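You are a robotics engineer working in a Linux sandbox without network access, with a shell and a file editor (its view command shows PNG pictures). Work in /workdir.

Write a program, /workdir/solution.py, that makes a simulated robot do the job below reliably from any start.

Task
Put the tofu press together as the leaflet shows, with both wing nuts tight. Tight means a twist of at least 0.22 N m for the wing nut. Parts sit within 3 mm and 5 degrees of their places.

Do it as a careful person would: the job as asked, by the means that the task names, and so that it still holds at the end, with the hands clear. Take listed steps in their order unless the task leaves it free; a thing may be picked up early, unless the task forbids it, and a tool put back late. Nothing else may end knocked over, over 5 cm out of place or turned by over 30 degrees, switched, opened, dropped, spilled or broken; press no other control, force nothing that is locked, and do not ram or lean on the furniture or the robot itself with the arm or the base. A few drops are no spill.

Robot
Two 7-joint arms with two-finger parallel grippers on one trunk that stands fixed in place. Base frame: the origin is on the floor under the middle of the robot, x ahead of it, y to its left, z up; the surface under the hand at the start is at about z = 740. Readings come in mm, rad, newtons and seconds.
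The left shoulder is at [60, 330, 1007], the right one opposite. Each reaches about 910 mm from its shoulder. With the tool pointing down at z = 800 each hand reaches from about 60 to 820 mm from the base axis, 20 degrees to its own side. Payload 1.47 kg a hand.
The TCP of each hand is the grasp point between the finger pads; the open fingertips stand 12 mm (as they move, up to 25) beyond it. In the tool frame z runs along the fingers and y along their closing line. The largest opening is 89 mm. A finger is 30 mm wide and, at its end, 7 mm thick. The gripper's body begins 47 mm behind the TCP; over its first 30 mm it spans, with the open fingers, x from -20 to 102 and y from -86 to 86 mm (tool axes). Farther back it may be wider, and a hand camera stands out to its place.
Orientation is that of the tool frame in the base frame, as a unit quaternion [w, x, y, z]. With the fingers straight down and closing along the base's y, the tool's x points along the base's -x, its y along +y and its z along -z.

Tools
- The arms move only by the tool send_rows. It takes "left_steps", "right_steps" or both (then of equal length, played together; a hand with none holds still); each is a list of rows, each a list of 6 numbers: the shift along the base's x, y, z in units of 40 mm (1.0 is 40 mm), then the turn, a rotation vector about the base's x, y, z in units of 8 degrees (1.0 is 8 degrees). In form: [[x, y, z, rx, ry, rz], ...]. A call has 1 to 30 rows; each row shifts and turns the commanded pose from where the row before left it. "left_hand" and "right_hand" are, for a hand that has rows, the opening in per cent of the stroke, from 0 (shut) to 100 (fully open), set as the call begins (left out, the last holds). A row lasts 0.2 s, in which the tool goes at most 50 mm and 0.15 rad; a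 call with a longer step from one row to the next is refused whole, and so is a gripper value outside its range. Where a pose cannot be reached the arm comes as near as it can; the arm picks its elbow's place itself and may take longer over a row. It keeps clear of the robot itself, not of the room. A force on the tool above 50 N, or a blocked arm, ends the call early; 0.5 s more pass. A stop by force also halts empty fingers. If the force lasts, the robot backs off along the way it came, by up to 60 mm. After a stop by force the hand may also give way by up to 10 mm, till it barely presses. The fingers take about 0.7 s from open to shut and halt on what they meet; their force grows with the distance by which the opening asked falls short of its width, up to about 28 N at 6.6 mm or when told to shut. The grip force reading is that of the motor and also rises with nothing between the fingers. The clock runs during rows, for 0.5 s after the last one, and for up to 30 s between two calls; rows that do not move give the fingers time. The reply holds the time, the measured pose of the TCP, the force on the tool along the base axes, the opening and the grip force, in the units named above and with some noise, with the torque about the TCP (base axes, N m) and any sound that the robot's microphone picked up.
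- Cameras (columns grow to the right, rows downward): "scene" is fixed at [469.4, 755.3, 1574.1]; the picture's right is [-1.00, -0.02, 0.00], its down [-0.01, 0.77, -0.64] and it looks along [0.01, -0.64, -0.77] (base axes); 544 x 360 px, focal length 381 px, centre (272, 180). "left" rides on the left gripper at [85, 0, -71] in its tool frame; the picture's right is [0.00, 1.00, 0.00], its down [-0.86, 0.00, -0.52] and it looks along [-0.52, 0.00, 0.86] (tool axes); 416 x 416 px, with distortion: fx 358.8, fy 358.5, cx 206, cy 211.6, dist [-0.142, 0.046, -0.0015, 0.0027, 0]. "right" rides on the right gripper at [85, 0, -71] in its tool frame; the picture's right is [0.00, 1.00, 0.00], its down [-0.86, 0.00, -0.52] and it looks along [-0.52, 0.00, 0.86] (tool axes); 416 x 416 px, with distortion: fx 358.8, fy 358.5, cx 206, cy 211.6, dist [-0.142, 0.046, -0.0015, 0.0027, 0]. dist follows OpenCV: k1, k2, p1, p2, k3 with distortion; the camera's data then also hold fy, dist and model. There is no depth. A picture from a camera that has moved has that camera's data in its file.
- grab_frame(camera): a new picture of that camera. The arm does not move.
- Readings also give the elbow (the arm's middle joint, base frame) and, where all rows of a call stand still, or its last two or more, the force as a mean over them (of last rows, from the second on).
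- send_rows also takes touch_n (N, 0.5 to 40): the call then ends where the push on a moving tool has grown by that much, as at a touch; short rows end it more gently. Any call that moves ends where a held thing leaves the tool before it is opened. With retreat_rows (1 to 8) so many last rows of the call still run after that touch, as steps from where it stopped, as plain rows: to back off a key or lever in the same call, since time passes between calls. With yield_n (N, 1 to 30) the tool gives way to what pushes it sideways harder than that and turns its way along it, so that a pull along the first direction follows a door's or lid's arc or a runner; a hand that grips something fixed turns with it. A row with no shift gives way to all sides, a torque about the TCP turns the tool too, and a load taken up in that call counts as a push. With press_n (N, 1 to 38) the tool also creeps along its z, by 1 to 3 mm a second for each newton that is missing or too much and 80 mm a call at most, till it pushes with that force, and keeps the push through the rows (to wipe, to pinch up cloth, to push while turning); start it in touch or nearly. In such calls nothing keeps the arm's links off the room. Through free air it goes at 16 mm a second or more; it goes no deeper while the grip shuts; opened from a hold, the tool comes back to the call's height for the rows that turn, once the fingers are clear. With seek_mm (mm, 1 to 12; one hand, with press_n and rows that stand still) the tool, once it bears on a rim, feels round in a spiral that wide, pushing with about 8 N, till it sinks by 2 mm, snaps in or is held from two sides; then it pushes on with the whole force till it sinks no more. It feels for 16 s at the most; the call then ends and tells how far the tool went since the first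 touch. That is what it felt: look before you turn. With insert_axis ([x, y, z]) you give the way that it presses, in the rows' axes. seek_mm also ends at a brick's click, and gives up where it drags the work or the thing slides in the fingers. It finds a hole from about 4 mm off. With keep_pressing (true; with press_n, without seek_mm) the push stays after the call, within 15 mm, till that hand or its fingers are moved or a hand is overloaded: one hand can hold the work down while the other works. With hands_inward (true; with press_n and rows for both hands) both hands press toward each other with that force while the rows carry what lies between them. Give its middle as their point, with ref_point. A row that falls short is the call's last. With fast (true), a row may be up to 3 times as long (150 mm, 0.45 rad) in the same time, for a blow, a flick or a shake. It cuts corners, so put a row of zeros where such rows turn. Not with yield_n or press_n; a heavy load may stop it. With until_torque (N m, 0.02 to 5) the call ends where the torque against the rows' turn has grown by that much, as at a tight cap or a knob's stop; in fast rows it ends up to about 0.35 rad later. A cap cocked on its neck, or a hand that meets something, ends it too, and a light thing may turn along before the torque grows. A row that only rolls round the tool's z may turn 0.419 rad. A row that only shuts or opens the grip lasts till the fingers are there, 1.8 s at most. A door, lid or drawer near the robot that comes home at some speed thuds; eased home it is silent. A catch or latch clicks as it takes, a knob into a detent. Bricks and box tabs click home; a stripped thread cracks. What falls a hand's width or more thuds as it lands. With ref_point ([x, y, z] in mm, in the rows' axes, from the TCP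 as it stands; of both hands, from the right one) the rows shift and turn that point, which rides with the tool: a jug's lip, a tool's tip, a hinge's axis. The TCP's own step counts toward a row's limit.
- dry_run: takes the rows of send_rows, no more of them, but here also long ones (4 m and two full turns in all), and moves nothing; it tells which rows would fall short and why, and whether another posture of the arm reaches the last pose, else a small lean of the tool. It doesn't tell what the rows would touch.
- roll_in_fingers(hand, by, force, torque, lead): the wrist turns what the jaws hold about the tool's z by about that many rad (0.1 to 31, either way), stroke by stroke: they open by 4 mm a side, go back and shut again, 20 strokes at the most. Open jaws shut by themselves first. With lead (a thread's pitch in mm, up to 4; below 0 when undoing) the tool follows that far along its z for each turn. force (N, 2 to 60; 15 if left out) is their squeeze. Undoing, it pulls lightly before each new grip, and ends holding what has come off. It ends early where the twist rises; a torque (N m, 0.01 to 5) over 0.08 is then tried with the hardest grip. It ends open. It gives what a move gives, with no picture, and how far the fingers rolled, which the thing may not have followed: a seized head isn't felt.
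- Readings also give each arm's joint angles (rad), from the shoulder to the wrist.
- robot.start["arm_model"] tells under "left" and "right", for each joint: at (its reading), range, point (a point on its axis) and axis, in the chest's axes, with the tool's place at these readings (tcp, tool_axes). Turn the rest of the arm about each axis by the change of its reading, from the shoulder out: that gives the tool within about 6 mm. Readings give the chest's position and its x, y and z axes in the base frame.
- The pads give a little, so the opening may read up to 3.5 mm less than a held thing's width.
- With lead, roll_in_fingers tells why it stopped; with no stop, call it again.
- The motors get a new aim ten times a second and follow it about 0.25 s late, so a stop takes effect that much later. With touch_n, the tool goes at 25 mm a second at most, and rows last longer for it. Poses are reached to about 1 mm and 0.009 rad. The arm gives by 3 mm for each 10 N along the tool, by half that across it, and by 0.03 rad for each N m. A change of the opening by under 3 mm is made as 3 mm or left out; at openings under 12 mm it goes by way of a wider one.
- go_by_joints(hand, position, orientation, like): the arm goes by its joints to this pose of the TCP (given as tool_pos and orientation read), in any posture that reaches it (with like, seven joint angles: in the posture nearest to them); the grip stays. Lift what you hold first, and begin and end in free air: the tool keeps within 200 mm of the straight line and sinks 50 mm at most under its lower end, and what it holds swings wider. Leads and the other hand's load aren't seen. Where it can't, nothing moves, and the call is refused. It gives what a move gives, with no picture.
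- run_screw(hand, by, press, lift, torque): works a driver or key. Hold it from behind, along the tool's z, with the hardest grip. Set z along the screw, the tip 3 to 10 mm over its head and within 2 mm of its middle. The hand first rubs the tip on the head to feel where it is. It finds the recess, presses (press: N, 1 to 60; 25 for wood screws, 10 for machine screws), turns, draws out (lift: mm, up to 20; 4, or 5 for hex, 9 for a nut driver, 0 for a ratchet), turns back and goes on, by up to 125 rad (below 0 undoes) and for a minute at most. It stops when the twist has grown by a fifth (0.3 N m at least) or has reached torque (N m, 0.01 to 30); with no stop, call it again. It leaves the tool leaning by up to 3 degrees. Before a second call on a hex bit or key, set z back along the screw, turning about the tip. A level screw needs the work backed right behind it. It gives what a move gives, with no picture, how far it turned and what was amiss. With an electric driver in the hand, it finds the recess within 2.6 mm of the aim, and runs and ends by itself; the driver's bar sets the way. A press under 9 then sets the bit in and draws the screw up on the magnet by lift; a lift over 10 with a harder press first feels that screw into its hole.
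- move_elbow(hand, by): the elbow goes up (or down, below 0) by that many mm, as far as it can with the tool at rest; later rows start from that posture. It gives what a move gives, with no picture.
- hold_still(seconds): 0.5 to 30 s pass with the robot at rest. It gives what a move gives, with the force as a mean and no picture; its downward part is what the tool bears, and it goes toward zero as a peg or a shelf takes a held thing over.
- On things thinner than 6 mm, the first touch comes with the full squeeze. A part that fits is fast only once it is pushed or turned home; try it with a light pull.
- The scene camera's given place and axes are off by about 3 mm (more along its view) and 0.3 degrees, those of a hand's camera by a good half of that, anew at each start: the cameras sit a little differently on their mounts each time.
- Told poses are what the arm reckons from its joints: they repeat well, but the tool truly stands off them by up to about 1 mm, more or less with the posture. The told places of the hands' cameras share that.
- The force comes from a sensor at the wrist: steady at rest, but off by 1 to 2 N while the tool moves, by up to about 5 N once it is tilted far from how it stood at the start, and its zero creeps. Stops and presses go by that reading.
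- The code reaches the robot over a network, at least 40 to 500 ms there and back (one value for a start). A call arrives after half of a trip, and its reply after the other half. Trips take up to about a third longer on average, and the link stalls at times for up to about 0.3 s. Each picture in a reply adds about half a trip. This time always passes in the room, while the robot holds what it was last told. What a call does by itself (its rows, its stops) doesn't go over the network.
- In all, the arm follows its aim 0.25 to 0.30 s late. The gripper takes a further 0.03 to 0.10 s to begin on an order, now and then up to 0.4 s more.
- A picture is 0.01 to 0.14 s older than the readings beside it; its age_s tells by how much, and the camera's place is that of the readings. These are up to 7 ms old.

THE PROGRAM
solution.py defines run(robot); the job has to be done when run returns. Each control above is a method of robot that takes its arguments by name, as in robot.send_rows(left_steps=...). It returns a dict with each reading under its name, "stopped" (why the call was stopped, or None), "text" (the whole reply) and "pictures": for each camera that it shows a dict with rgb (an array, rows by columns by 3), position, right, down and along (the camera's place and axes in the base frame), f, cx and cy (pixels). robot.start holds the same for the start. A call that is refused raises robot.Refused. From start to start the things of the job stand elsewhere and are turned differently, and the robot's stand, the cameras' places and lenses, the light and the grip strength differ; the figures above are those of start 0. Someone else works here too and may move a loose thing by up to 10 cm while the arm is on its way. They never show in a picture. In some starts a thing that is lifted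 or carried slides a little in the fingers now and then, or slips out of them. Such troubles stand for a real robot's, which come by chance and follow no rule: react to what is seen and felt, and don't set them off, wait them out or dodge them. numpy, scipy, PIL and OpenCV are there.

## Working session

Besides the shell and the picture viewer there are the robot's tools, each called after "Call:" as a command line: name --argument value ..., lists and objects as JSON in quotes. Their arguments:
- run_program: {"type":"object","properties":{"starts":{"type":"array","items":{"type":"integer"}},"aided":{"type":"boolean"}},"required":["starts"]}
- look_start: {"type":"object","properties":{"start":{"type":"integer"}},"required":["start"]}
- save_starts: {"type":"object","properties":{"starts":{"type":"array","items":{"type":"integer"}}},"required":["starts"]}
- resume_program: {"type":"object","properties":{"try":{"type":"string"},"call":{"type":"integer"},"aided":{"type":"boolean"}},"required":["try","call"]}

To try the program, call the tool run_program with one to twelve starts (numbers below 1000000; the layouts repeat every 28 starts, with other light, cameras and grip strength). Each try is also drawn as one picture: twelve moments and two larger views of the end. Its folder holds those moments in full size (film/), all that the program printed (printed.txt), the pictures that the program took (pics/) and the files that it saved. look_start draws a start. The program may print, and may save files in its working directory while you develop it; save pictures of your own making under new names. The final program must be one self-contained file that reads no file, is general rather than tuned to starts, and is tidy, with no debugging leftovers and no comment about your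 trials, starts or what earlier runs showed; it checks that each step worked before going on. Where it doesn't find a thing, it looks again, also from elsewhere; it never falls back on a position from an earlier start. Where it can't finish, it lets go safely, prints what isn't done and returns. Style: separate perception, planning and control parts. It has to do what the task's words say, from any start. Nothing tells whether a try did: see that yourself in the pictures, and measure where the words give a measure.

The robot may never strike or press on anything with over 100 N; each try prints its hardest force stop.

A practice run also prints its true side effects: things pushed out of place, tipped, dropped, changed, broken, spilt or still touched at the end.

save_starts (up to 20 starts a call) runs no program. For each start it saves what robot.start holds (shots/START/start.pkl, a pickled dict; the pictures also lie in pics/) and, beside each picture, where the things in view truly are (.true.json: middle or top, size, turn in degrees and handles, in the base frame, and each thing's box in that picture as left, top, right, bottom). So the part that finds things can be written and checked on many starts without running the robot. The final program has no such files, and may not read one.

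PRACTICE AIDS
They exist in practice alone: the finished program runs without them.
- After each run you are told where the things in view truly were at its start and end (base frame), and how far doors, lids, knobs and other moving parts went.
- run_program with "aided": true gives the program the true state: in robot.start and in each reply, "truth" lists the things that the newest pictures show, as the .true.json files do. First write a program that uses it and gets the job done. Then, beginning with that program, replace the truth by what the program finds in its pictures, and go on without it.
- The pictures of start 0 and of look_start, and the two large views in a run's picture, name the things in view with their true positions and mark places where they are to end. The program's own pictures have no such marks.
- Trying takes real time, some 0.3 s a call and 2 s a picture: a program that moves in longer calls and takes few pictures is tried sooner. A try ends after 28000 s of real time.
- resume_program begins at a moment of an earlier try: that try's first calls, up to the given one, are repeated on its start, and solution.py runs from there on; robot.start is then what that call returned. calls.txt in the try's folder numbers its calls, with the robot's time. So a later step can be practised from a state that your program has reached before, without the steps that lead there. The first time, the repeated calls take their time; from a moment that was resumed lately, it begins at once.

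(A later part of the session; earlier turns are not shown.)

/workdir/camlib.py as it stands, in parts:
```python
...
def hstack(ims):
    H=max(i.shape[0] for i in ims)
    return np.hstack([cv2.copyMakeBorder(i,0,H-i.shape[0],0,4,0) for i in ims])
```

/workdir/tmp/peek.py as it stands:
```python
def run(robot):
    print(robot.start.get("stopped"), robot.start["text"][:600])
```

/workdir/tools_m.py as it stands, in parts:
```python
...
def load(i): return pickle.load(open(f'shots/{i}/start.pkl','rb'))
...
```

```bash
cd /workdir && printf 'def run(robot):\n    print(robot.start.get("stopped"))\n' > tmp/peek.py && cp tmp/peek.py solution.py; python - <<'E'
import numpy as np
for r,n in (('041_start1010',380),('045_start1010',388)):
    c=[l.split() for l in open(f'runs/{r}/calls.txt')]
    d=np.diff(np.r_[0,[float(x[1]) for x in c]])
    print(r,' '.join('|%d|'%(i+1) if c[i][3]=='grab_frame' else '%.1f%s'%(d[i],'' if c[i][3]=='send_rows' else c[i][3][0]) for i in range(30,n)))
E
```

```text
041_start1010 2.4 |32| 2.1 3.1 1.6 2.3 5.1 2.2 3.4 2.3 |41| |42| 3.0 |44| |45| 1.8 1.3 1.3 2.2 1.7 2.9 |52| |53| 5.2 4.6 2.2 |57| 2.1 1.3 3.0 1.7 2.3 4.9 2.2 3.6 2.1 |67| |68| 3.1 |70| |71| 1.9 2.0 1.5 1.5 1.5 1.4 2.2 3.0 |80| |81| 4.7 4.6 2.2 |85| 2.1 3.1 1.9 2.3 4.0 3.8 2.3 |93| |94| 3.2 |96| |97| 1.9 1.3 1.3 1.3 2.2 1.5 1.5 1.5 1.5 1.4 1.5 1.5 1.5 2.1 3.0 |113| |114| 8.8 2.3 2.6 |118| 2.1 3.1 1.7 2.3 5.4 2.2 3.4 2.3 |127| |128| 3.2 |130| |131| 2.0 1.3 1.2 4.3 1.7 3.1 |138| |139| 6.2 4.6 3.0 |143| 2.2 3.0 1.7 2.3 5.3 2.2 3.8 |151| |152| 3.2 |154| |155| 1.9 1.3 1.3 1.3 1.3 4.3 1.6 3.1 |164| |165| 5.1 4.0 3.0 |169| 2.1 3.1 1.6 2.3 5.3 2.2 3.8 |177| |178| 3.1 |180| |181| 1.9 1.3 1.3 1.3 1.3 4.1 1.6 2.9 |190| |191| 5.5 3.0 |194| 2.1 3.0 1.9 2.3 1.7 4.2 3.8 |202| |203| 3.3 |205| |206|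 2.0 1.3 1.3 1.3 1.3 6.6 1.7 3.0 |215| |216| 5.2 4.4 3.0 |220| 2.2 |222| 3.9 |224| 7.1 1.3 |227| 3.2 1.5 1.5 |231| 3.9 |233| 4.9 |235| 6.4 2.5 |238| 2.2 1.2 3.1 1.9 2.3 1.3 2.8 4.4 3.8 |248| |249| 3.3 |251| |252| 2.2 1.2 1.3 1.3 1.3 6.8 1.7 3.1 |261| |262| 5.6 7.4 3.2 |266| 2.2 1.3 3.1 1.7 2.2 3.4 3.9 |274| |275| 3.2 |277| |278| 2.1 1.3 1.2 1.3 1.3 5.7 1.7 2.8 |287| |288| 5.1 1.9 2.6 |292| 3.6 |294| 3.9 |296| 2.6 2.4 |299| 3.9 |301| 3.6 |303| 12.5 |305| 2.1 3.1 1.8 2.9 1.5 4.0 4.0 |313| |314| 3.9 |316| |317| 2.0 1.3 1.3 2.8 1.7 3.1 |324| |325| 7.3 4.6 2.3 |329| 2.1 3.1 2.1 2.3 1.5 1.7 2.9 3.4 7.0 1.1 |340| |341| 3.3 |343| |344| 2.1 2.9 1.7 3.0 |349| |350| 8.2 1.0 3.6 2.3 |355| 3.3 |357| 5.4 |359| 4.1 2.6 |362| 3.9 |364| 6.6 |366| 4.5 |368| 2.2 3.0 1.7 2.3 1.3 2.6 7.0 1.6 3.9 |378| |379| 3.3
045_start1010 2.4 |32| 2.1 3.1 1.7 2.2 5.0 2.2 3.5 2.2 |41| |42| 3.0 |44| |45| 1.8 1.3 1.3 2.3 1.7 3.1 |52| |53| 5.2 4.7 2.1 |57| 2.2 3.0 1.7 2.3 4.9 2.3 3.4 2.1 |66| |67| 3.1 |69| |70| 1.8 1.3 1.3 1.3 2.1 1.4 1.5 1.5 1.5 1.5 1.4 1.5 1.5 1.5 1.4 2.1 3.1 |88| |89| 4.7 4.5 2.1 |93| 2.1 1.3 3.1 1.6 2.3 4.0 3.9 2.2 |102| |103| 3.1 |105| |106| 1.8 1.3 1.3 1.3 2.2 1.5 1.5 1.5 1.5 1.5 1.5 1.4 2.5 3.1 |121| |122| 8.8 2.4 2.5 |126| 2.1 3.1 1.7 2.3 5.3 2.2 3.6 2.3 |135| |136| 3.2 |138| |139| 2.0 1.3 1.3 1.3 1.2 4.1 1.7 3.1 |148| |149| 6.2 4.6 3.0 |153| 2.1 3.0 1.7 2.3 5.5 2.1 3.6 |161| |162| 3.3 |164| |165| 1.9 1.3 1.3 1.3 1.3 4.0 1.7 2.8 |174| |175| 5.1 4.2 3.0 |179| 2.1 3.1 1.9 2.3 5.3 2.1 3.8 |187| |188| 3.1 |190| |191| 1.9 1.3 1.3 4.1 1.6 3.1 |198| |199| 5.5 3.2 |202| 2.1 1.3 3.0 1.9 2.3 1.7 4.3 3.9 |211| |212| 3.3 |214| |215| 2.0 1.3 1.3 1.3 1.3 6.8 1.7 3.0 |224| |225| 5.2 4.0 3.0 |229| 2.8 |231| 4.5 |233| 4.5 |235| 3.1 1.5 1.8 |239| 4.9 |241| 4.0 |243| 4.0 2.5 |246| 2.1 3.1 1.6 2.3 1.3 2.8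 4.4 3.8 |255| |256| 3.3 |258| |259| 2.1 1.3 1.2 7.0 1.6 2.9 |266| |267| 5.6 6.6 2.5 |271| 2.1 3.1 1.6 2.3 3.4 3.9 |278| |279| 3.3 |281| |282| 2.2 1.2 1.4 1.2 1.3 5.3 1.7 3.0 |291| |292| 5.3 2.0 2.5 |296| 3.5 |298| 4.3 |300| 2.7 2.4 |303| 4.3 |305| 3.5 |307| 13.3 |309| 2.2 3.0 1.7 2.9 1.7 4.6 4.0 |317| |318| 4.0 |320| |321| 2.0 1.3 2.9 1.6 3.1 |327| |328| 8.0 4.7 2.3 |332| 2.2 3.0 1.7 2.3 1.5 1.5 2.9 3.8 7.0 1.1 |343| |344| 3.2 |346| |347| 2.1 1.3 1.3 1.3 1.2 2.9 1.7 3.0 |356| |357| 8.3 1.1 2.3 2.2 |362| 3.3 |364| 7.1 1.7 |367| 4.5 2.4 |370| 4.3 |372| 3.9 |374| 4.3 |376| 2.2 3.0 1.9 2.3 1.3 1.7 7.0 1.7 3.8 |386| |387| 3.3
```

Call:
resume_program --try "041_start1010" --call 115

```text
start 1010: the program ran to its end; ended at 276 s after 0 calls; force stops 0; side effects: none; picture: runs/047_start1010/film.png
truly, at the start (base frame, mm): drain plate middle [605.0, 295.0, 765.0], turned -90.0 degrees; long wall middle [695.0, 295.0, 788.0], turned -90.0 degrees; long wall middle [775.0, 295.0, 788.0], turned -90.0 degrees; short wall middle [625.0, -245.0, 780.0], turned -90.0 degrees; short wall middle [700.0, -245.0, 780.0], turned -90.0 degrees; short wall middle [775.0, -245.0, 780.0], turned -90.0 degrees; pressing lid middle [494.0, -231.0, 791.0], turned -115.0 degrees; pressing lid middle [758.0, -394.0, 791.0], turned -105.0 degrees; press bar middle [775.0, 0.0, 763.0], turned -90.0 degrees; nylon washer middle [530.0, 246.0, 758.0], turned 78.0 degrees; nylon washer middle [455.0, 145.0, 744.0], turned 20.0 degrees; wing nut middle [474.0, 7.0, 750.0], turned -154.0 degrees; wing nut middle [555.0, -300.0, 765.0], turned -90.0 degrees; press base middle [650.0, 0.0, 823.0], turned -90.0 degrees; tofu press board middle [650.0, 0.0, 753.0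], turned -90.0 degrees
truly, at the end (base frame, mm): drain plate middle [650.0, 0.0, 780.0], turned -90.0 degrees; long wall middle [615.0, 0.0, 802.0], turned -90.0 degrees; long wall middle [685.0, 0.0, 802.0], turned -90.0 degrees; short wall middle [625.0, -245.0, 780.0], turned -90.0 degrees; short wall middle [700.0, -245.0, 780.0], turned -90.0 degrees; short wall middle [775.0, -245.0, 780.0], turned -90.0 degrees; pressing lid middle [494.0, -231.0, 791.0], turned -115.0 degrees; pressing lid middle [758.0, -394.0, 791.0], turned -105.0 degrees; press bar middle [775.0, 0.0, 763.0], turned -90.0 degrees; nylon washer middle [530.0, 246.0, 758.0], turned 78.0 degrees; nylon washer middle [455.0, 145.0, 744.0], turned 20.0 degrees; wing nut middle [474.0, 7.0, 750.0], turned -153.0 degrees; wing nut middle [555.0, -300.0, 765.0], turned -90.0 degrees; press base middle [650.0, 0.0, 823.0], turned -90.0 degrees; tofu press board middle [650.0, 0.0, 753.0], turned -90.0 degrees; tofu press leaflet middle [965.0, -279.0, 873.0], turned -84.0 degrees
None
```

```bash
cd /workdir && cp tmp/final_v1.py solution.py && echo restored
```

```text
restored
```

```bash
cd /workdir && cp tmp/peek.py solution.py
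```

```text
(no output)
```

Call:
resume_program --try "041_start1010" --call 414

```text
start 1010: the program ran to its end; ended at 923 s after 0 calls; force stops 1, the hardest at 50 N; side effects: tp nut1 is still touched; picture: runs/048_start1010/film.png
truly, at the start (base frame, mm): drain plate middle [605.0, 295.0, 765.0], turned -90.0 degrees; long wall middle [695.0, 295.0, 788.0], turned -90.0 degrees; long wall middle [775.0, 295.0, 788.0], turned -90.0 degrees; short wall middle [625.0, -245.0, 780.0], turned -90.0 degrees; short wall middle [700.0, -245.0, 780.0], turned -90.0 degrees; short wall middle [775.0, -245.0, 780.0], turned -90.0 degrees; pressing lid middle [494.0, -231.0, 791.0], turned -115.0 degrees; pressing lid middle [758.0, -394.0, 791.0], turned -105.0 degrees; press bar middle [775.0, 0.0, 763.0], turned -90.0 degrees; nylon washer middle [530.0, 246.0, 758.0], turned 78.0 degrees; nylon washer middle [455.0, 145.0, 744.0], turned 20.0 degrees; wing nut middle [474.0, 7.0, 750.0], turned -154.0 degrees; wing nut middle [555.0, -300.0, 765.0], turned -90.0 degrees; press base middle [650.0, 0.0, 823.0], turned -90.0 degrees; tofu press board middle [650.0, 0.0, 753.0], turned -90.0 degrees
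truly, at the end (base frame, mm): drain plate middle [654.0, -2.0, 780.0], turned -91.0 degrees; long wall middle [619.0, -1.0, 802.0], turned -92.0 degrees; long wall middle [689.0, -4.0, 802.0], turned -92.0 degrees; short wall middle [654.0, -2.0, 810.0], turned -2.0 degrees; short wall middle [657.0, 76.0, 810.0], turned 178.0 degrees; short wall middle [652.0, -80.0, 810.0], turned 178.0 degrees; pressing lid middle [654.0, -40.0, 821.0], turned -92.0 degrees; press bar middle [655.0, -3.0, 867.0], turned -92.0 degrees; nylon washer middle [650.0, -126.0, 880.0], turned 96.0 degrees; wing nut middle [472.0, 13.0, 747.0], turned -146.0 degrees; wing nut middle [650.0, -127.0, 901.0], turned 99.0 degrees; press base middle [654.0, -2.0, 823.0], turned -92.0 degrees; tofu press board middle [650.0, 0.0, 753.0], turned -90.0 degrees; tofu press leaflet middle [965.0, -279.0, 873.0], turned -84.0 degrees
None
```

```bash
cd /workdir && cp tmp/final_v1.py solution.py && echo restored
```

```text
restored
```

```bash
cd /workdir && ls runs/041_start1010/pics | grep png | tr '\n' ' ' | cut -c1-2000; echo; cat runs/041_start1010/pics/0[0-9][1-9]_left.json | head -c 700; echo; cat dev.py; sed -n 1,110p src/d_vision.py; grep -n "^def \|^class " src/d_vision.py src/f_read.py
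```

```text
000_left.png 000_right.png 000_scene.png 004_left.png 008_right.png 011_right.png 013_right.png 016_right.png 019_right.png 022_right.png 026_left.png 028_left.png 031_left.png 033_left.png 036_left.png 039_left.png 043_left.png 055_left.png 056_right.png 058_left.png 059_right.png 068_left.png 069_right.png 074_left.png 086_left.png 087_right.png 090_left.png 091_right.png 101_left.png 102_right.png 107_left.png 117_left.png 118_right.png 120_left.png 121_right.png 139_left.png 140_right.png 145_right.png 155_right.png 156_left.png 158_right.png 159_left.png 167_right.png 168_left.png 173_right.png 182_right.png 183_left.png 185_right.png 186_left.png 196_right.png 197_left.png 201_right.png 210_right.png 211_left.png 214_right.png 215_left.png 224_right.png 225_left.png 229_right.png 237_right.png 238_left.png 241_right.png 242_left.png 251_right.png 252_left.png 257_right.png 259_right.png 261_right.png 264_right.png 269_right.png 271_right.png 273_right.png 276_right.png 287_right.png 288_left.png 290_right.png 291_left.png 301_right.png 302_left.png 306_right.png 315_right.png 316_left.png 318_right.png 319_left.png 329_right.png 330_left.png 334_left.png 336_left.png 338_left.png 341_left.png 343_left.png 346_left.png 348_left.png 356_left.png 357_right.png 360_left.png 361_right.png 368_left.png 369_right.png 373_right.png 385_right.png 386_left.png 388_right.png 389_left.png 394_right.png 395_left.png 401_right.png 403_right.png 405_right.png 408_right.png 410_right.png 412_right.png 414_right.png 425_right.png 426_left.png 428_right.png 429_left.png 452_right.png 454_right.png 507_left.png 509_left.png 511_left.png 513_left.png 518_left.png 520_left.png 522_left.png 524_left.png 537_left.png 539_left.png 542_left.png 545_left.png 547_left.png 549_left.png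 552_left.png 571_left.png 573_left.png 575_left.png 578_left.png 580_left.png 583_left.png 585_left.png 604_left.png 606_left.png 608_left.png 611_left.png 614_left.png 616_left.png 618_left.png 639_left.p

{"position": [230.5, -54.3, 1088.5], "right": [-0.3413, 0.9399, -0.0028], "down": [0.6845, 0.2506, 0.6846], "along": [0.6441, 0.2317, -0.729], "f": 358.8, "cx": 206.0, "cy": 211.6, "fy": 358.5, "dist": [-0.142, 0.046, -0.0015, 0.0027, 0], "model": "radial", "age_s": 0.019}{"position": [689.1, 223.9, 996.2], "right": [0.9847, -0.1744, -0.0016], "down": [-0.1255, -0.7155, 0.6874], "along": [-0.121, -0.6766, -0.7264], "f": 358.8, "cx": 206.0, "cy": 211.6, "fy": 358.5, "dist": [-0.142, 0.046, -0.0015, 0.0027, 0], "model": "radial", "age_s": 0.028}{"position": [719.9, -26.6, 1079.4], "right": [-0.3401, -0.9404, 0.0001], "down": [-0.9149, 0.331, 0.2309], "along": [-0.2172, 0.0784, -0.973], "f": 35
import glob,pickle,time,sys,json,os
for f in sorted(glob.glob('/workdir/src/[a-z]_*.py')): exec(compile(open(f).read(),f,'exec'))
exec(open('/workdir/devhooks.py').read())
VERB=bool(os.environ.get('D'))
def trace(*a):
    if VERB: print(*a)
def sketch(*a): pass
from tools_m import load,truth
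np.set_printoptions(precision=1,suppress=True,linewidth=170)
KN={k.name:k for k in (BASE,PLATE,LONG_WALL,SHORT_WALL,LID,BAR,WASHER,NUT)}
# ======================================================================================
# Perception: pictures, material colours, fitting shapes to edges, searching for parts.
# ======================================================================================
# Colours of the materials against the mat's: log(R/G), log(G/B), log(G); middles and spreads.
SWATCHES = {
    "mat": [((0.00, 0.00, -0.05), (0.04, 0.03, 0.25)), ((0.00, 0.04, -0.7), (0.05, 0.05, 0.3))],
    "table": [((0.35, 0.00, -0.15), (0.02, 0.025, 0.22)), ((0.35, 0.02, -0.7), (0.03, 0.035, 0.25))],
    "dark": [((0.49, -0.01, -0.35), (0.04, 0.04, 0.2)), ((0.51, 0.12, -1.15), (0.07, 0.07, 0.25))],
    "light": [((0.44, 0.28, -0.25), (0.035, 0.05, 0.22)), ((0.35, 0.15, 0.35), (0.06, 0.04, 0.15)),
              ((0.22, 0.05, 0.4), (0.045, 0.045, 0.12))],
    "brass": [((0.33, 0.9, -0.8), (0.13, 0.22, 0.35)), ((0.39, 0.52, 0.05), (0.05, 0.08, 0.22)),
              ((0.29, 0.35, 0.35), (0.06, 0.05, 0.18)), ((0.18, 0.55, -0.55), (0.1, 0.13, 0.25))],
    "white": [((0.21, -0.17, 0.5), (0.03, 0.04, 0.18)), ((0.21, -0.1, 0.0), (0.045, 0.04, 0.25))],
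    "black": [((0.26, -0.11, -1.15), (0.035, 0.045, 0.3))],
}
SIZE = 480
CENTRE = SIZE / 2


class Lens:
    """A hand's camera: how to straighten its pictures, and how it truly sits on the tool."""

    def __init__(self, picture, tool):
        self.f = float(picture["f"])
        told = np.array([[self.f, 0, picture["cx"]], [0, picture.get("fy", self.f), picture["cy"]], [0, 0, 1]])
        ideal = np.array([[self.f, 0, CENTRE], [0, self.f, CENTRE], [0, 0, 1]])
        bend = np.array(picture.get("dist", np.zeros(5)), float)
        self.maps = cv2.initUndistortRectifyMap(told, bend, None, ideal, (SIZE, SIZE), cv2.CV_32FC1)
        rows, columns = picture["rgb"].shape[:2]
        self.valid = (self.maps[0] > 3) & (self.maps[0] < columns - 4) & (self.maps[1] > 3) & (self.maps[1] < rows - 4)
        self.mount = inv(tool) @ self.told_pose(picture)
        self.error = np.zeros(6)
        self.mat_colour = np.array([118.0, 143.0, 113.0])

    @staticmethod
    def told_pose(picture):
        return pose(picture["position"], orthonormal(np.array([picture[k] for k in ("right", "down", "along")]).T))

    def balance(self, rgb):
        """The mat's colour in this picture, or as last seen."""
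        r, g, b = small = rgb[::4, ::4].reshape(-1, 3).T + 4.0
        green = (g > 1.08 * r) & (g > b) & (g > 50) & (b > 0.72 * r)
        if green.sum() > 300:
            self.mat_colour = np.median(small[:, green], 1)
        return self.mat_colour


class View:
    """One straightened picture, with the place of its camera, of the fingers in it and of the other hand."""

    def __init__(self, lens, picture, tool, width, other_hand=()):
        self.lens, self.told, self.tool = lens, Lens.told_pose(picture), tool
        self.fingers, self.pads = (finger_shape(width), tool), pad_outline(width)
        self.hands = [self.fingers, *other_hand]
        self.balance = lens.balance(picture["rgb"])
        self.image = cv2.remap(picture["rgb"].astype(np.float32), *lens.maps, cv2.INTER_CUBIC).clip(0, 255)
        self.shares = {}
        self.place()

    def place(self, shift=(0.0, 0.0, 0.0)):
        self.shift = np.array(shift)
        self.pose = shifted(self.told @ nudged(np.eye(4), self.lens.error), shift)
        self.eye, self.to_camera = self.pose[:3, 3], inv(self.pose)

    def project(self, points):
        c = apply(self.to_camera, points)
        return CENTRE + self.lens.f * c[..., :2] / np.maximum(c[..., 2:], 5)

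    def at(self, layer, points):
        """A layer's values where these points show; the layer's corner value stands for outside."""
        u = np.clip(self.project(points) + 0.5, 0, SIZE - 1).astype(int)
        return layer[u[..., 1], u[..., 0]]

    def glare(self):
        """How far each pixel is burnt out, from 0 to 1; light wood is the likeliest to be."""
        return np.clip((self.image[..., :2].min(2) - 218) / 18, 0, 1)

    def share(self, material):
        """How likely each pixel is to show this material, from 0 to 255."""
        if not self.shares:
            logs = np.log((cv2.GaussianBlur(self.image, (0, 0), 0.7) + 4) / self.balance.astype(np.float32))
            tones = [logs[..., 0] - logs[..., 1], logs[..., 1] - logs[..., 2], logs[..., 1]]
            odds = {name: sum((1 + sum(((t - m) / s) ** 2 for t, m, s in zip(tones, middle, spread)) / 6) ** -4.5
                              / float(np.prod(spread) * len(swatches)) for middle, spread in swatches)
                    for name, swatches in SWATCHES.items()}
            total = sum(odds.values()) + 1e-3
            odds["light"] = np.maximum(odds["light"], 0.65 * self.glare() * total)
            self.shares.update({name: (255 * o / total * self.lens.valid).astype(np.uint8) for name, o in odds.items()})
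        return self.shares[material]

    def outline(self, placed, grow=0):
        """The pixels that these placed shapes cover."""
        mask = np.zeros((SIZE, SIZE), np.uint8)
        for shape, T in placed:
            for corners in self.project(apply(T, shape.corners())):
                hull = cv2.convexHull((corners.clip(-4000, 4000) * 8).astype(np.int32))
                cv2.fillConvexPoly(mask, hull, 1, cv2.LINE_8, 3)
        return (cv2.dilate(mask, np.ones((2 * grow + 1,) * 2, np.uint8)) if grow else mask) > 0

    def evidence(self, material, known):
        """For each pixel, from -1 to 1, whether it shows a not yet known thing of this material."""
        share = self.share(material).astype(np.float32)
        if material == "brass":
            share = share + 0.3 * self.share("light")
        elif material == "light":
            share = share + 0.5 * self.share("brass")
        layer = np.maximum(share / 127.5, self.glare()).astype(np.float32) - 1
        others = self.outline([(s, T) for s, T in known if s.colour not in (material, None)], 1)
        layer[others] = np.clip(layer[others], -0.3, 0.3 if material == "brass" else 1)
        layer[self.outline([(s, T) for s, T in known if s.colour in (material, None)] + [self.fingers], 2)] = 0
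src/d_vision.py:20:class Lens:
src/d_vision.py:48:class View:
src/d_vision.py:114:class EdgeMatch:
src/d_vision.py:184:def doubt(shift, spin, R=np.eye(3)):
src/d_vision.py:191:class Fit:
src/d_vision.py:203:def belief_terms(fits, size):
src/d_vision.py:217:def adjust(fits, views, known, reaches=(8, 5, 3, 2, 1.5), slack=0.4, calibrate=False):
src/d_vision.py:260:def covered(layer, view, corners):
src/d_vision.py:274:def best_apart(positions, rotations, scores, spacing, degrees, count):
src/d_vision.py:284:def leaders(positions, scores, each):
src/d_vision.py:292:class Search:
src/f_read.py:4:def plane_map(views, material, height):
src/f_read.py:15:def largest_patch(mask):
src/f_read.py:20:def level_pose(T, z):
src/f_read.py:24:def read_mat(scene, views):
src/f_read.py:33:def read_leaflet(scene, views):
src/f_read.py:51:def resting(kind, T, ground):
src/f_read.py:64:def anchored(views, slack=0.7):
src/f_read.py:69:def showing(views, part):
src/f_read.py:73:def refit(scene, part, views, start=None, reaches=(7, 4, 2.5, 1.5)):
src/f_read.py:84:def believable(kind, fit):
src/f_read.py:91:def candidates(scene, kind, askew, views, middle, reach):
src/f_read.py:100:def read_parts(scene, zones, kinds, askew=False):
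src/f_read.py:115:def read_racks(scene):
src/f_read.py:122:def calibrate(scene, views):
src/f_read.py:133:def press_fits(scene, start, apart=None):
src/f_read.py:140:def fit_press(scene, views, start, held, apart):
src/f_read.py:147:def read_press(scene, views, held=(), apart=None, starts=None):
src/f_read.py:161:def read_grasp(scene, views, kind, expected):
src/f_read.py:186:def read_seated(scene, part, views):
src/f_read.py:200:def sits_well(scene, kind, seat, T):
```

```bash
cd /workdir && cat > tmp/ov.py <<'E'
import cv2,json,numpy as np,sys
run=sys.argv[1]; out=[]
for n in sys.argv[2:]:
    im=cv2.imread(f'runs/{run}/pics/{n}.png'); c=json.load(open(f'runs/{run}/pics/{n}.json'))
    R=np.array([c['right'],c['down'],c['along']]); K=np.array([[c['f'],0,c['cx']],[0,c['fy'],c['cy']],[0,0,1]])
    P=np.array([[650,y,z] for y in(-125,125) for z in (893,)]+[[650+x,y,836] for x in (-35,35) for y in (-78,0,78)],float)
    Q=(P-c['position'])@R.T
    u=cv2.projectPoints(Q,np.zeros(3),np.zeros(3),K,np.array(c['dist'],float))[0][:,0]
    for p,q in zip(u,Q):
        if q[2]>20 and abs(p).max()<1000: cv2.drawMarker(im,tuple(int(round(v)) for v in p),(255,0,0),cv2.MARKER_CROSS,9,1)
    cv2.putText(im,n,(3,14),0,0.5,(0,255,255),1); out.append(im)
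while len(out)%3: out.append(0*out[0])
cv2.imwrite('tmp/m.png',np.vstack([np.hstack(out[i:i+3]) for i in range(0,len(out),3)]))
E
python tmp/ov.py 041_start1010 329_right 368_left 394_right 395_left 425_right 428_right 429_left 452_right 454_right
```

```text
(no output)
```

View /workdir/tmp/m.png

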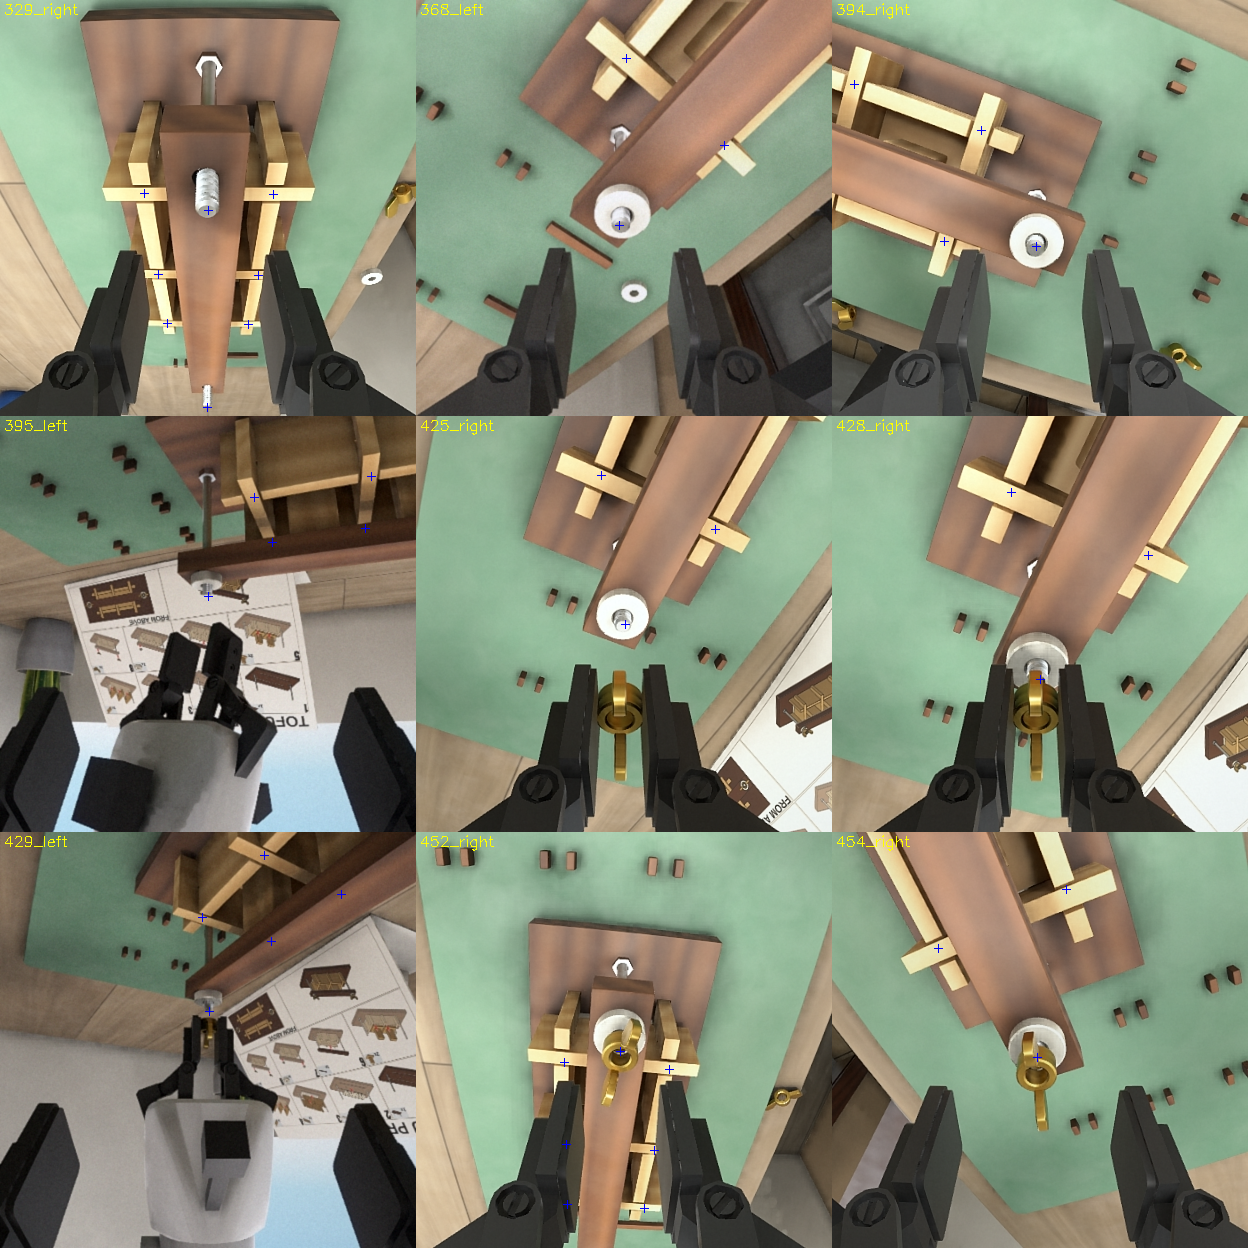

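```bash
cd /workdir && cp tmp/peek.py solution.py
```

```text
(no output)
```

Call:
resume_program --try "041_start1010" --call 399

```text
start 1010: the program ran to its end; ended at 892 s after 0 calls; force stops 1, the hardest at 50 N; side effects: tp nut1 is still touched; picture: runs/049_start1010/film.png
truly, at the start (base frame, mm): drain plate middle [605.0, 295.0, 765.0], turned -90.0 degrees; long wall middle [695.0, 295.0, 788.0], turned -90.0 degrees; long wall middle [775.0, 295.0, 788.0], turned -90.0 degrees; short wall middle [625.0, -245.0, 780.0], turned -90.0 degrees; short wall middle [700.0, -245.0, 780.0], turned -90.0 degrees; short wall middle [775.0, -245.0, 780.0], turned -90.0 degrees; pressing lid middle [494.0, -231.0, 791.0], turned -115.0 degrees; pressing lid middle [758.0, -394.0, 791.0], turned -105.0 degrees; press bar middle [775.0, 0.0, 763.0], turned -90.0 degrees; nylon washer middle [530.0, 246.0, 758.0], turned 78.0 degrees; nylon washer middle [455.0, 145.0, 744.0], turned 20.0 degrees; wing nut middle [474.0, 7.0, 750.0], turned -154.0 degrees; wing nut middle [555.0, -300.0, 765.0], turned -90.0 degrees; press base middle [650.0, 0.0, 823.0], turned -90.0 degrees; tofu press board middle [650.0, 0.0, 753.0], turned -90.0 degrees
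truly, at the end (base frame, mm): drain plate middle [654.0, -2.0, 780.0], turned -91.0 degrees; long wall middle [619.0, -1.0, 802.0], turned -92.0 degrees; long wall middle [689.0, -4.0, 802.0], turned -92.0 degrees; short wall middle [654.0, -2.0, 810.0], turned -2.0 degrees; short wall middle [657.0, 76.0, 810.0], turned 178.0 degrees; short wall middle [652.0, -80.0, 810.0], turned 178.0 degrees; pressing lid middle [654.0, -40.0, 821.0], turned -92.0 degrees; press bar middle [655.0, -3.0, 867.0], turned -92.0 degrees; nylon washer middle [650.0, -126.0, 880.0], turned 96.0 degrees; wing nut middle [472.0, 13.0, 747.0], turned -146.0 degrees; wing nut middle [650.0, -127.0, 902.0], turned -105.0 degrees; press base middle [654.0, -2.0, 823.0], turned -92.0 degrees; tofu press board middle [650.0, 0.0, 753.0], turned -90.0 degrees; tofu press leaflet middle [965.0, -279.0, 873.0], turned -84.0 degrees
None
```

```bash
cd /workdir && cp tmp/final_v1.py solution.py && echo restored
```

```text
restored
```

```bash
cd /workdir && printf 'def run(robot):\n    s = robot.start\n    print(s.get("stopped"), s["right_tool_pos"], s["right_ft_force"], s["right_ft_torque"], s["right_gripper_width"])\n' > solution.py
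```

```text
(no output)
```

Call:
resume_program --try "041_start1010" --call 391

```text
start 1010: the program ran to its end; ended at 875 s after 0 calls; force stops 0; side effects: tp nut1 is still touched; picture: runs/050_start1010/film.png
truly, at the start (base frame, mm): drain plate middle [605.0, 295.0, 765.0], turned -90.0 degrees; long wall middle [695.0, 295.0, 788.0], turned -90.0 degrees; long wall middle [775.0, 295.0, 788.0], turned -90.0 degrees; short wall middle [625.0, -245.0, 780.0], turned -90.0 degrees; short wall middle [700.0, -245.0, 780.0], turned -90.0 degrees; short wall middle [775.0, -245.0, 780.0], turned -90.0 degrees; pressing lid middle [494.0, -231.0, 791.0], turned -115.0 degrees; pressing lid middle [758.0, -394.0, 791.0], turned -105.0 degrees; press bar middle [775.0, 0.0, 763.0], turned -90.0 degrees; nylon washer middle [530.0, 246.0, 758.0], turned 78.0 degrees; nylon washer middle [455.0, 145.0, 744.0], turned 20.0 degrees; wing nut middle [474.0, 7.0, 750.0], turned -154.0 degrees; wing nut middle [555.0, -300.0, 765.0], turned -90.0 degrees; press base middle [650.0, 0.0, 823.0], turned -90.0 degrees; tofu press board middle [650.0, 0.0, 753.0], turned -90.0 degrees
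truly, at the end (base frame, mm): drain plate middle [650.0, 0.0, 780.0], turned -90.0 degrees; long wall middle [615.0, -1.0, 802.0], turned -90.0 degrees; long wall middle [685.0, 0.0, 802.0], turned -90.0 degrees; short wall middle [650.0, -1.0, 810.0], turned 1.0 degrees; short wall middle [650.0, -79.0, 810.0], turned -179.0 degrees; pressing lid middle [650.0, -40.0, 821.0], turned -90.0 degrees; press bar middle [651.0, -1.0, 867.0], turned -90.0 degrees; nylon washer middle [651.0, -126.0, 880.0], turned 48.0 degrees; wing nut middle [472.0, 13.0, 747.0], turned -146.0 degrees; wing nut middle [650.0, -125.0, 902.0], turned 100.0 degrees; press base middle [650.0, -1.0, 823.0], turned -90.0 degrees; tofu press board middle [650.0, 0.0, 753.0], turned -90.0 degrees; tofu press leaflet middle [965.0, -279.0, 873.0], turned -84.0 degrees
stopped in row 4 (right hand): the force on the tool changed by as much as was asked; the commanded pose now lies on the row's line, as far along as the tool got [650.0, -124.8, 917.4] [-0.3, 0.7, 0.2] [-0.1, -0.03, 0.01] 15.6
```

```bash
cd /workdir && cp tmp/final_v1.py solution.py && cmp solution.py runs/042_start1003/solution.py && echo "restored, identical to the tested file"; grep -c -E "#DEV|trace\(|open\(|pickle|truth" solution.py
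```

```text
restored, identical to the tested file
1
```

```bash
cd /workdir; grep -n -E "#DEV|trace\(|open\(|pickle|truth" solution.py; grep -n -E "^(import|from) " solution.py; for d in runs/04[012]_*; do cmp solution.py $d/solution.py && echo "$d same: $(tr '\n' '|' < $d/printed.txt)"; done
```

```text
274:        R = max((T[:3, :3] @ S for S in self.symmetry), key=lambda R: np.trace(R.T @ like[:3, :3]))
7:import contextlib
8:import copy
9:import functools
10:import itertools
12:import cv2
13:import numpy as np
14:from scipy import ndimage
15:from scipy.spatial.transform import Rotation
runs/040_start1000 same: Trying again: the pressing lid has slipped out.|Trying again: the right hand came to rest 54 mm and 0 degrees from its aim.|The press is together and tight.|
runs/040_start1014 same: The press is together and tight.|
runs/040_start1021 same: Trying again: the fingers closed to 0 mm on the wing nut.|The press is together and tight.|
runs/041_start1010 same: Trying again: the pressing lid is not where it was.|Trying again: the wing nut is not where it was.|The press is together and tight.|
runs/041_start1015 same: Trying again: the pressing lid is not where it was.|Trying again: the fingers met something short of the nylon washer.|The press is together and tight.|
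runs/041_start1035 same: The press is together and tight.|
runs/042_start1003 same: The press is together and tight.|
runs/042_start1024 same: Trying again: the pressing lid is not held as it should be.|Trying again: the wing nut has slipped out.|The press is together and tight.|
runs/042_start1029 same: The press is together and tight.|
runs/042_start1032 same: Trying another viewpoint: no free way for the hand.|Trying again: the fingers closed to 16 mm on the wing nut.|Trying again: the left hand came to rest 12 mm and 29 degrees from its aim.|The press is together and tight.|
```

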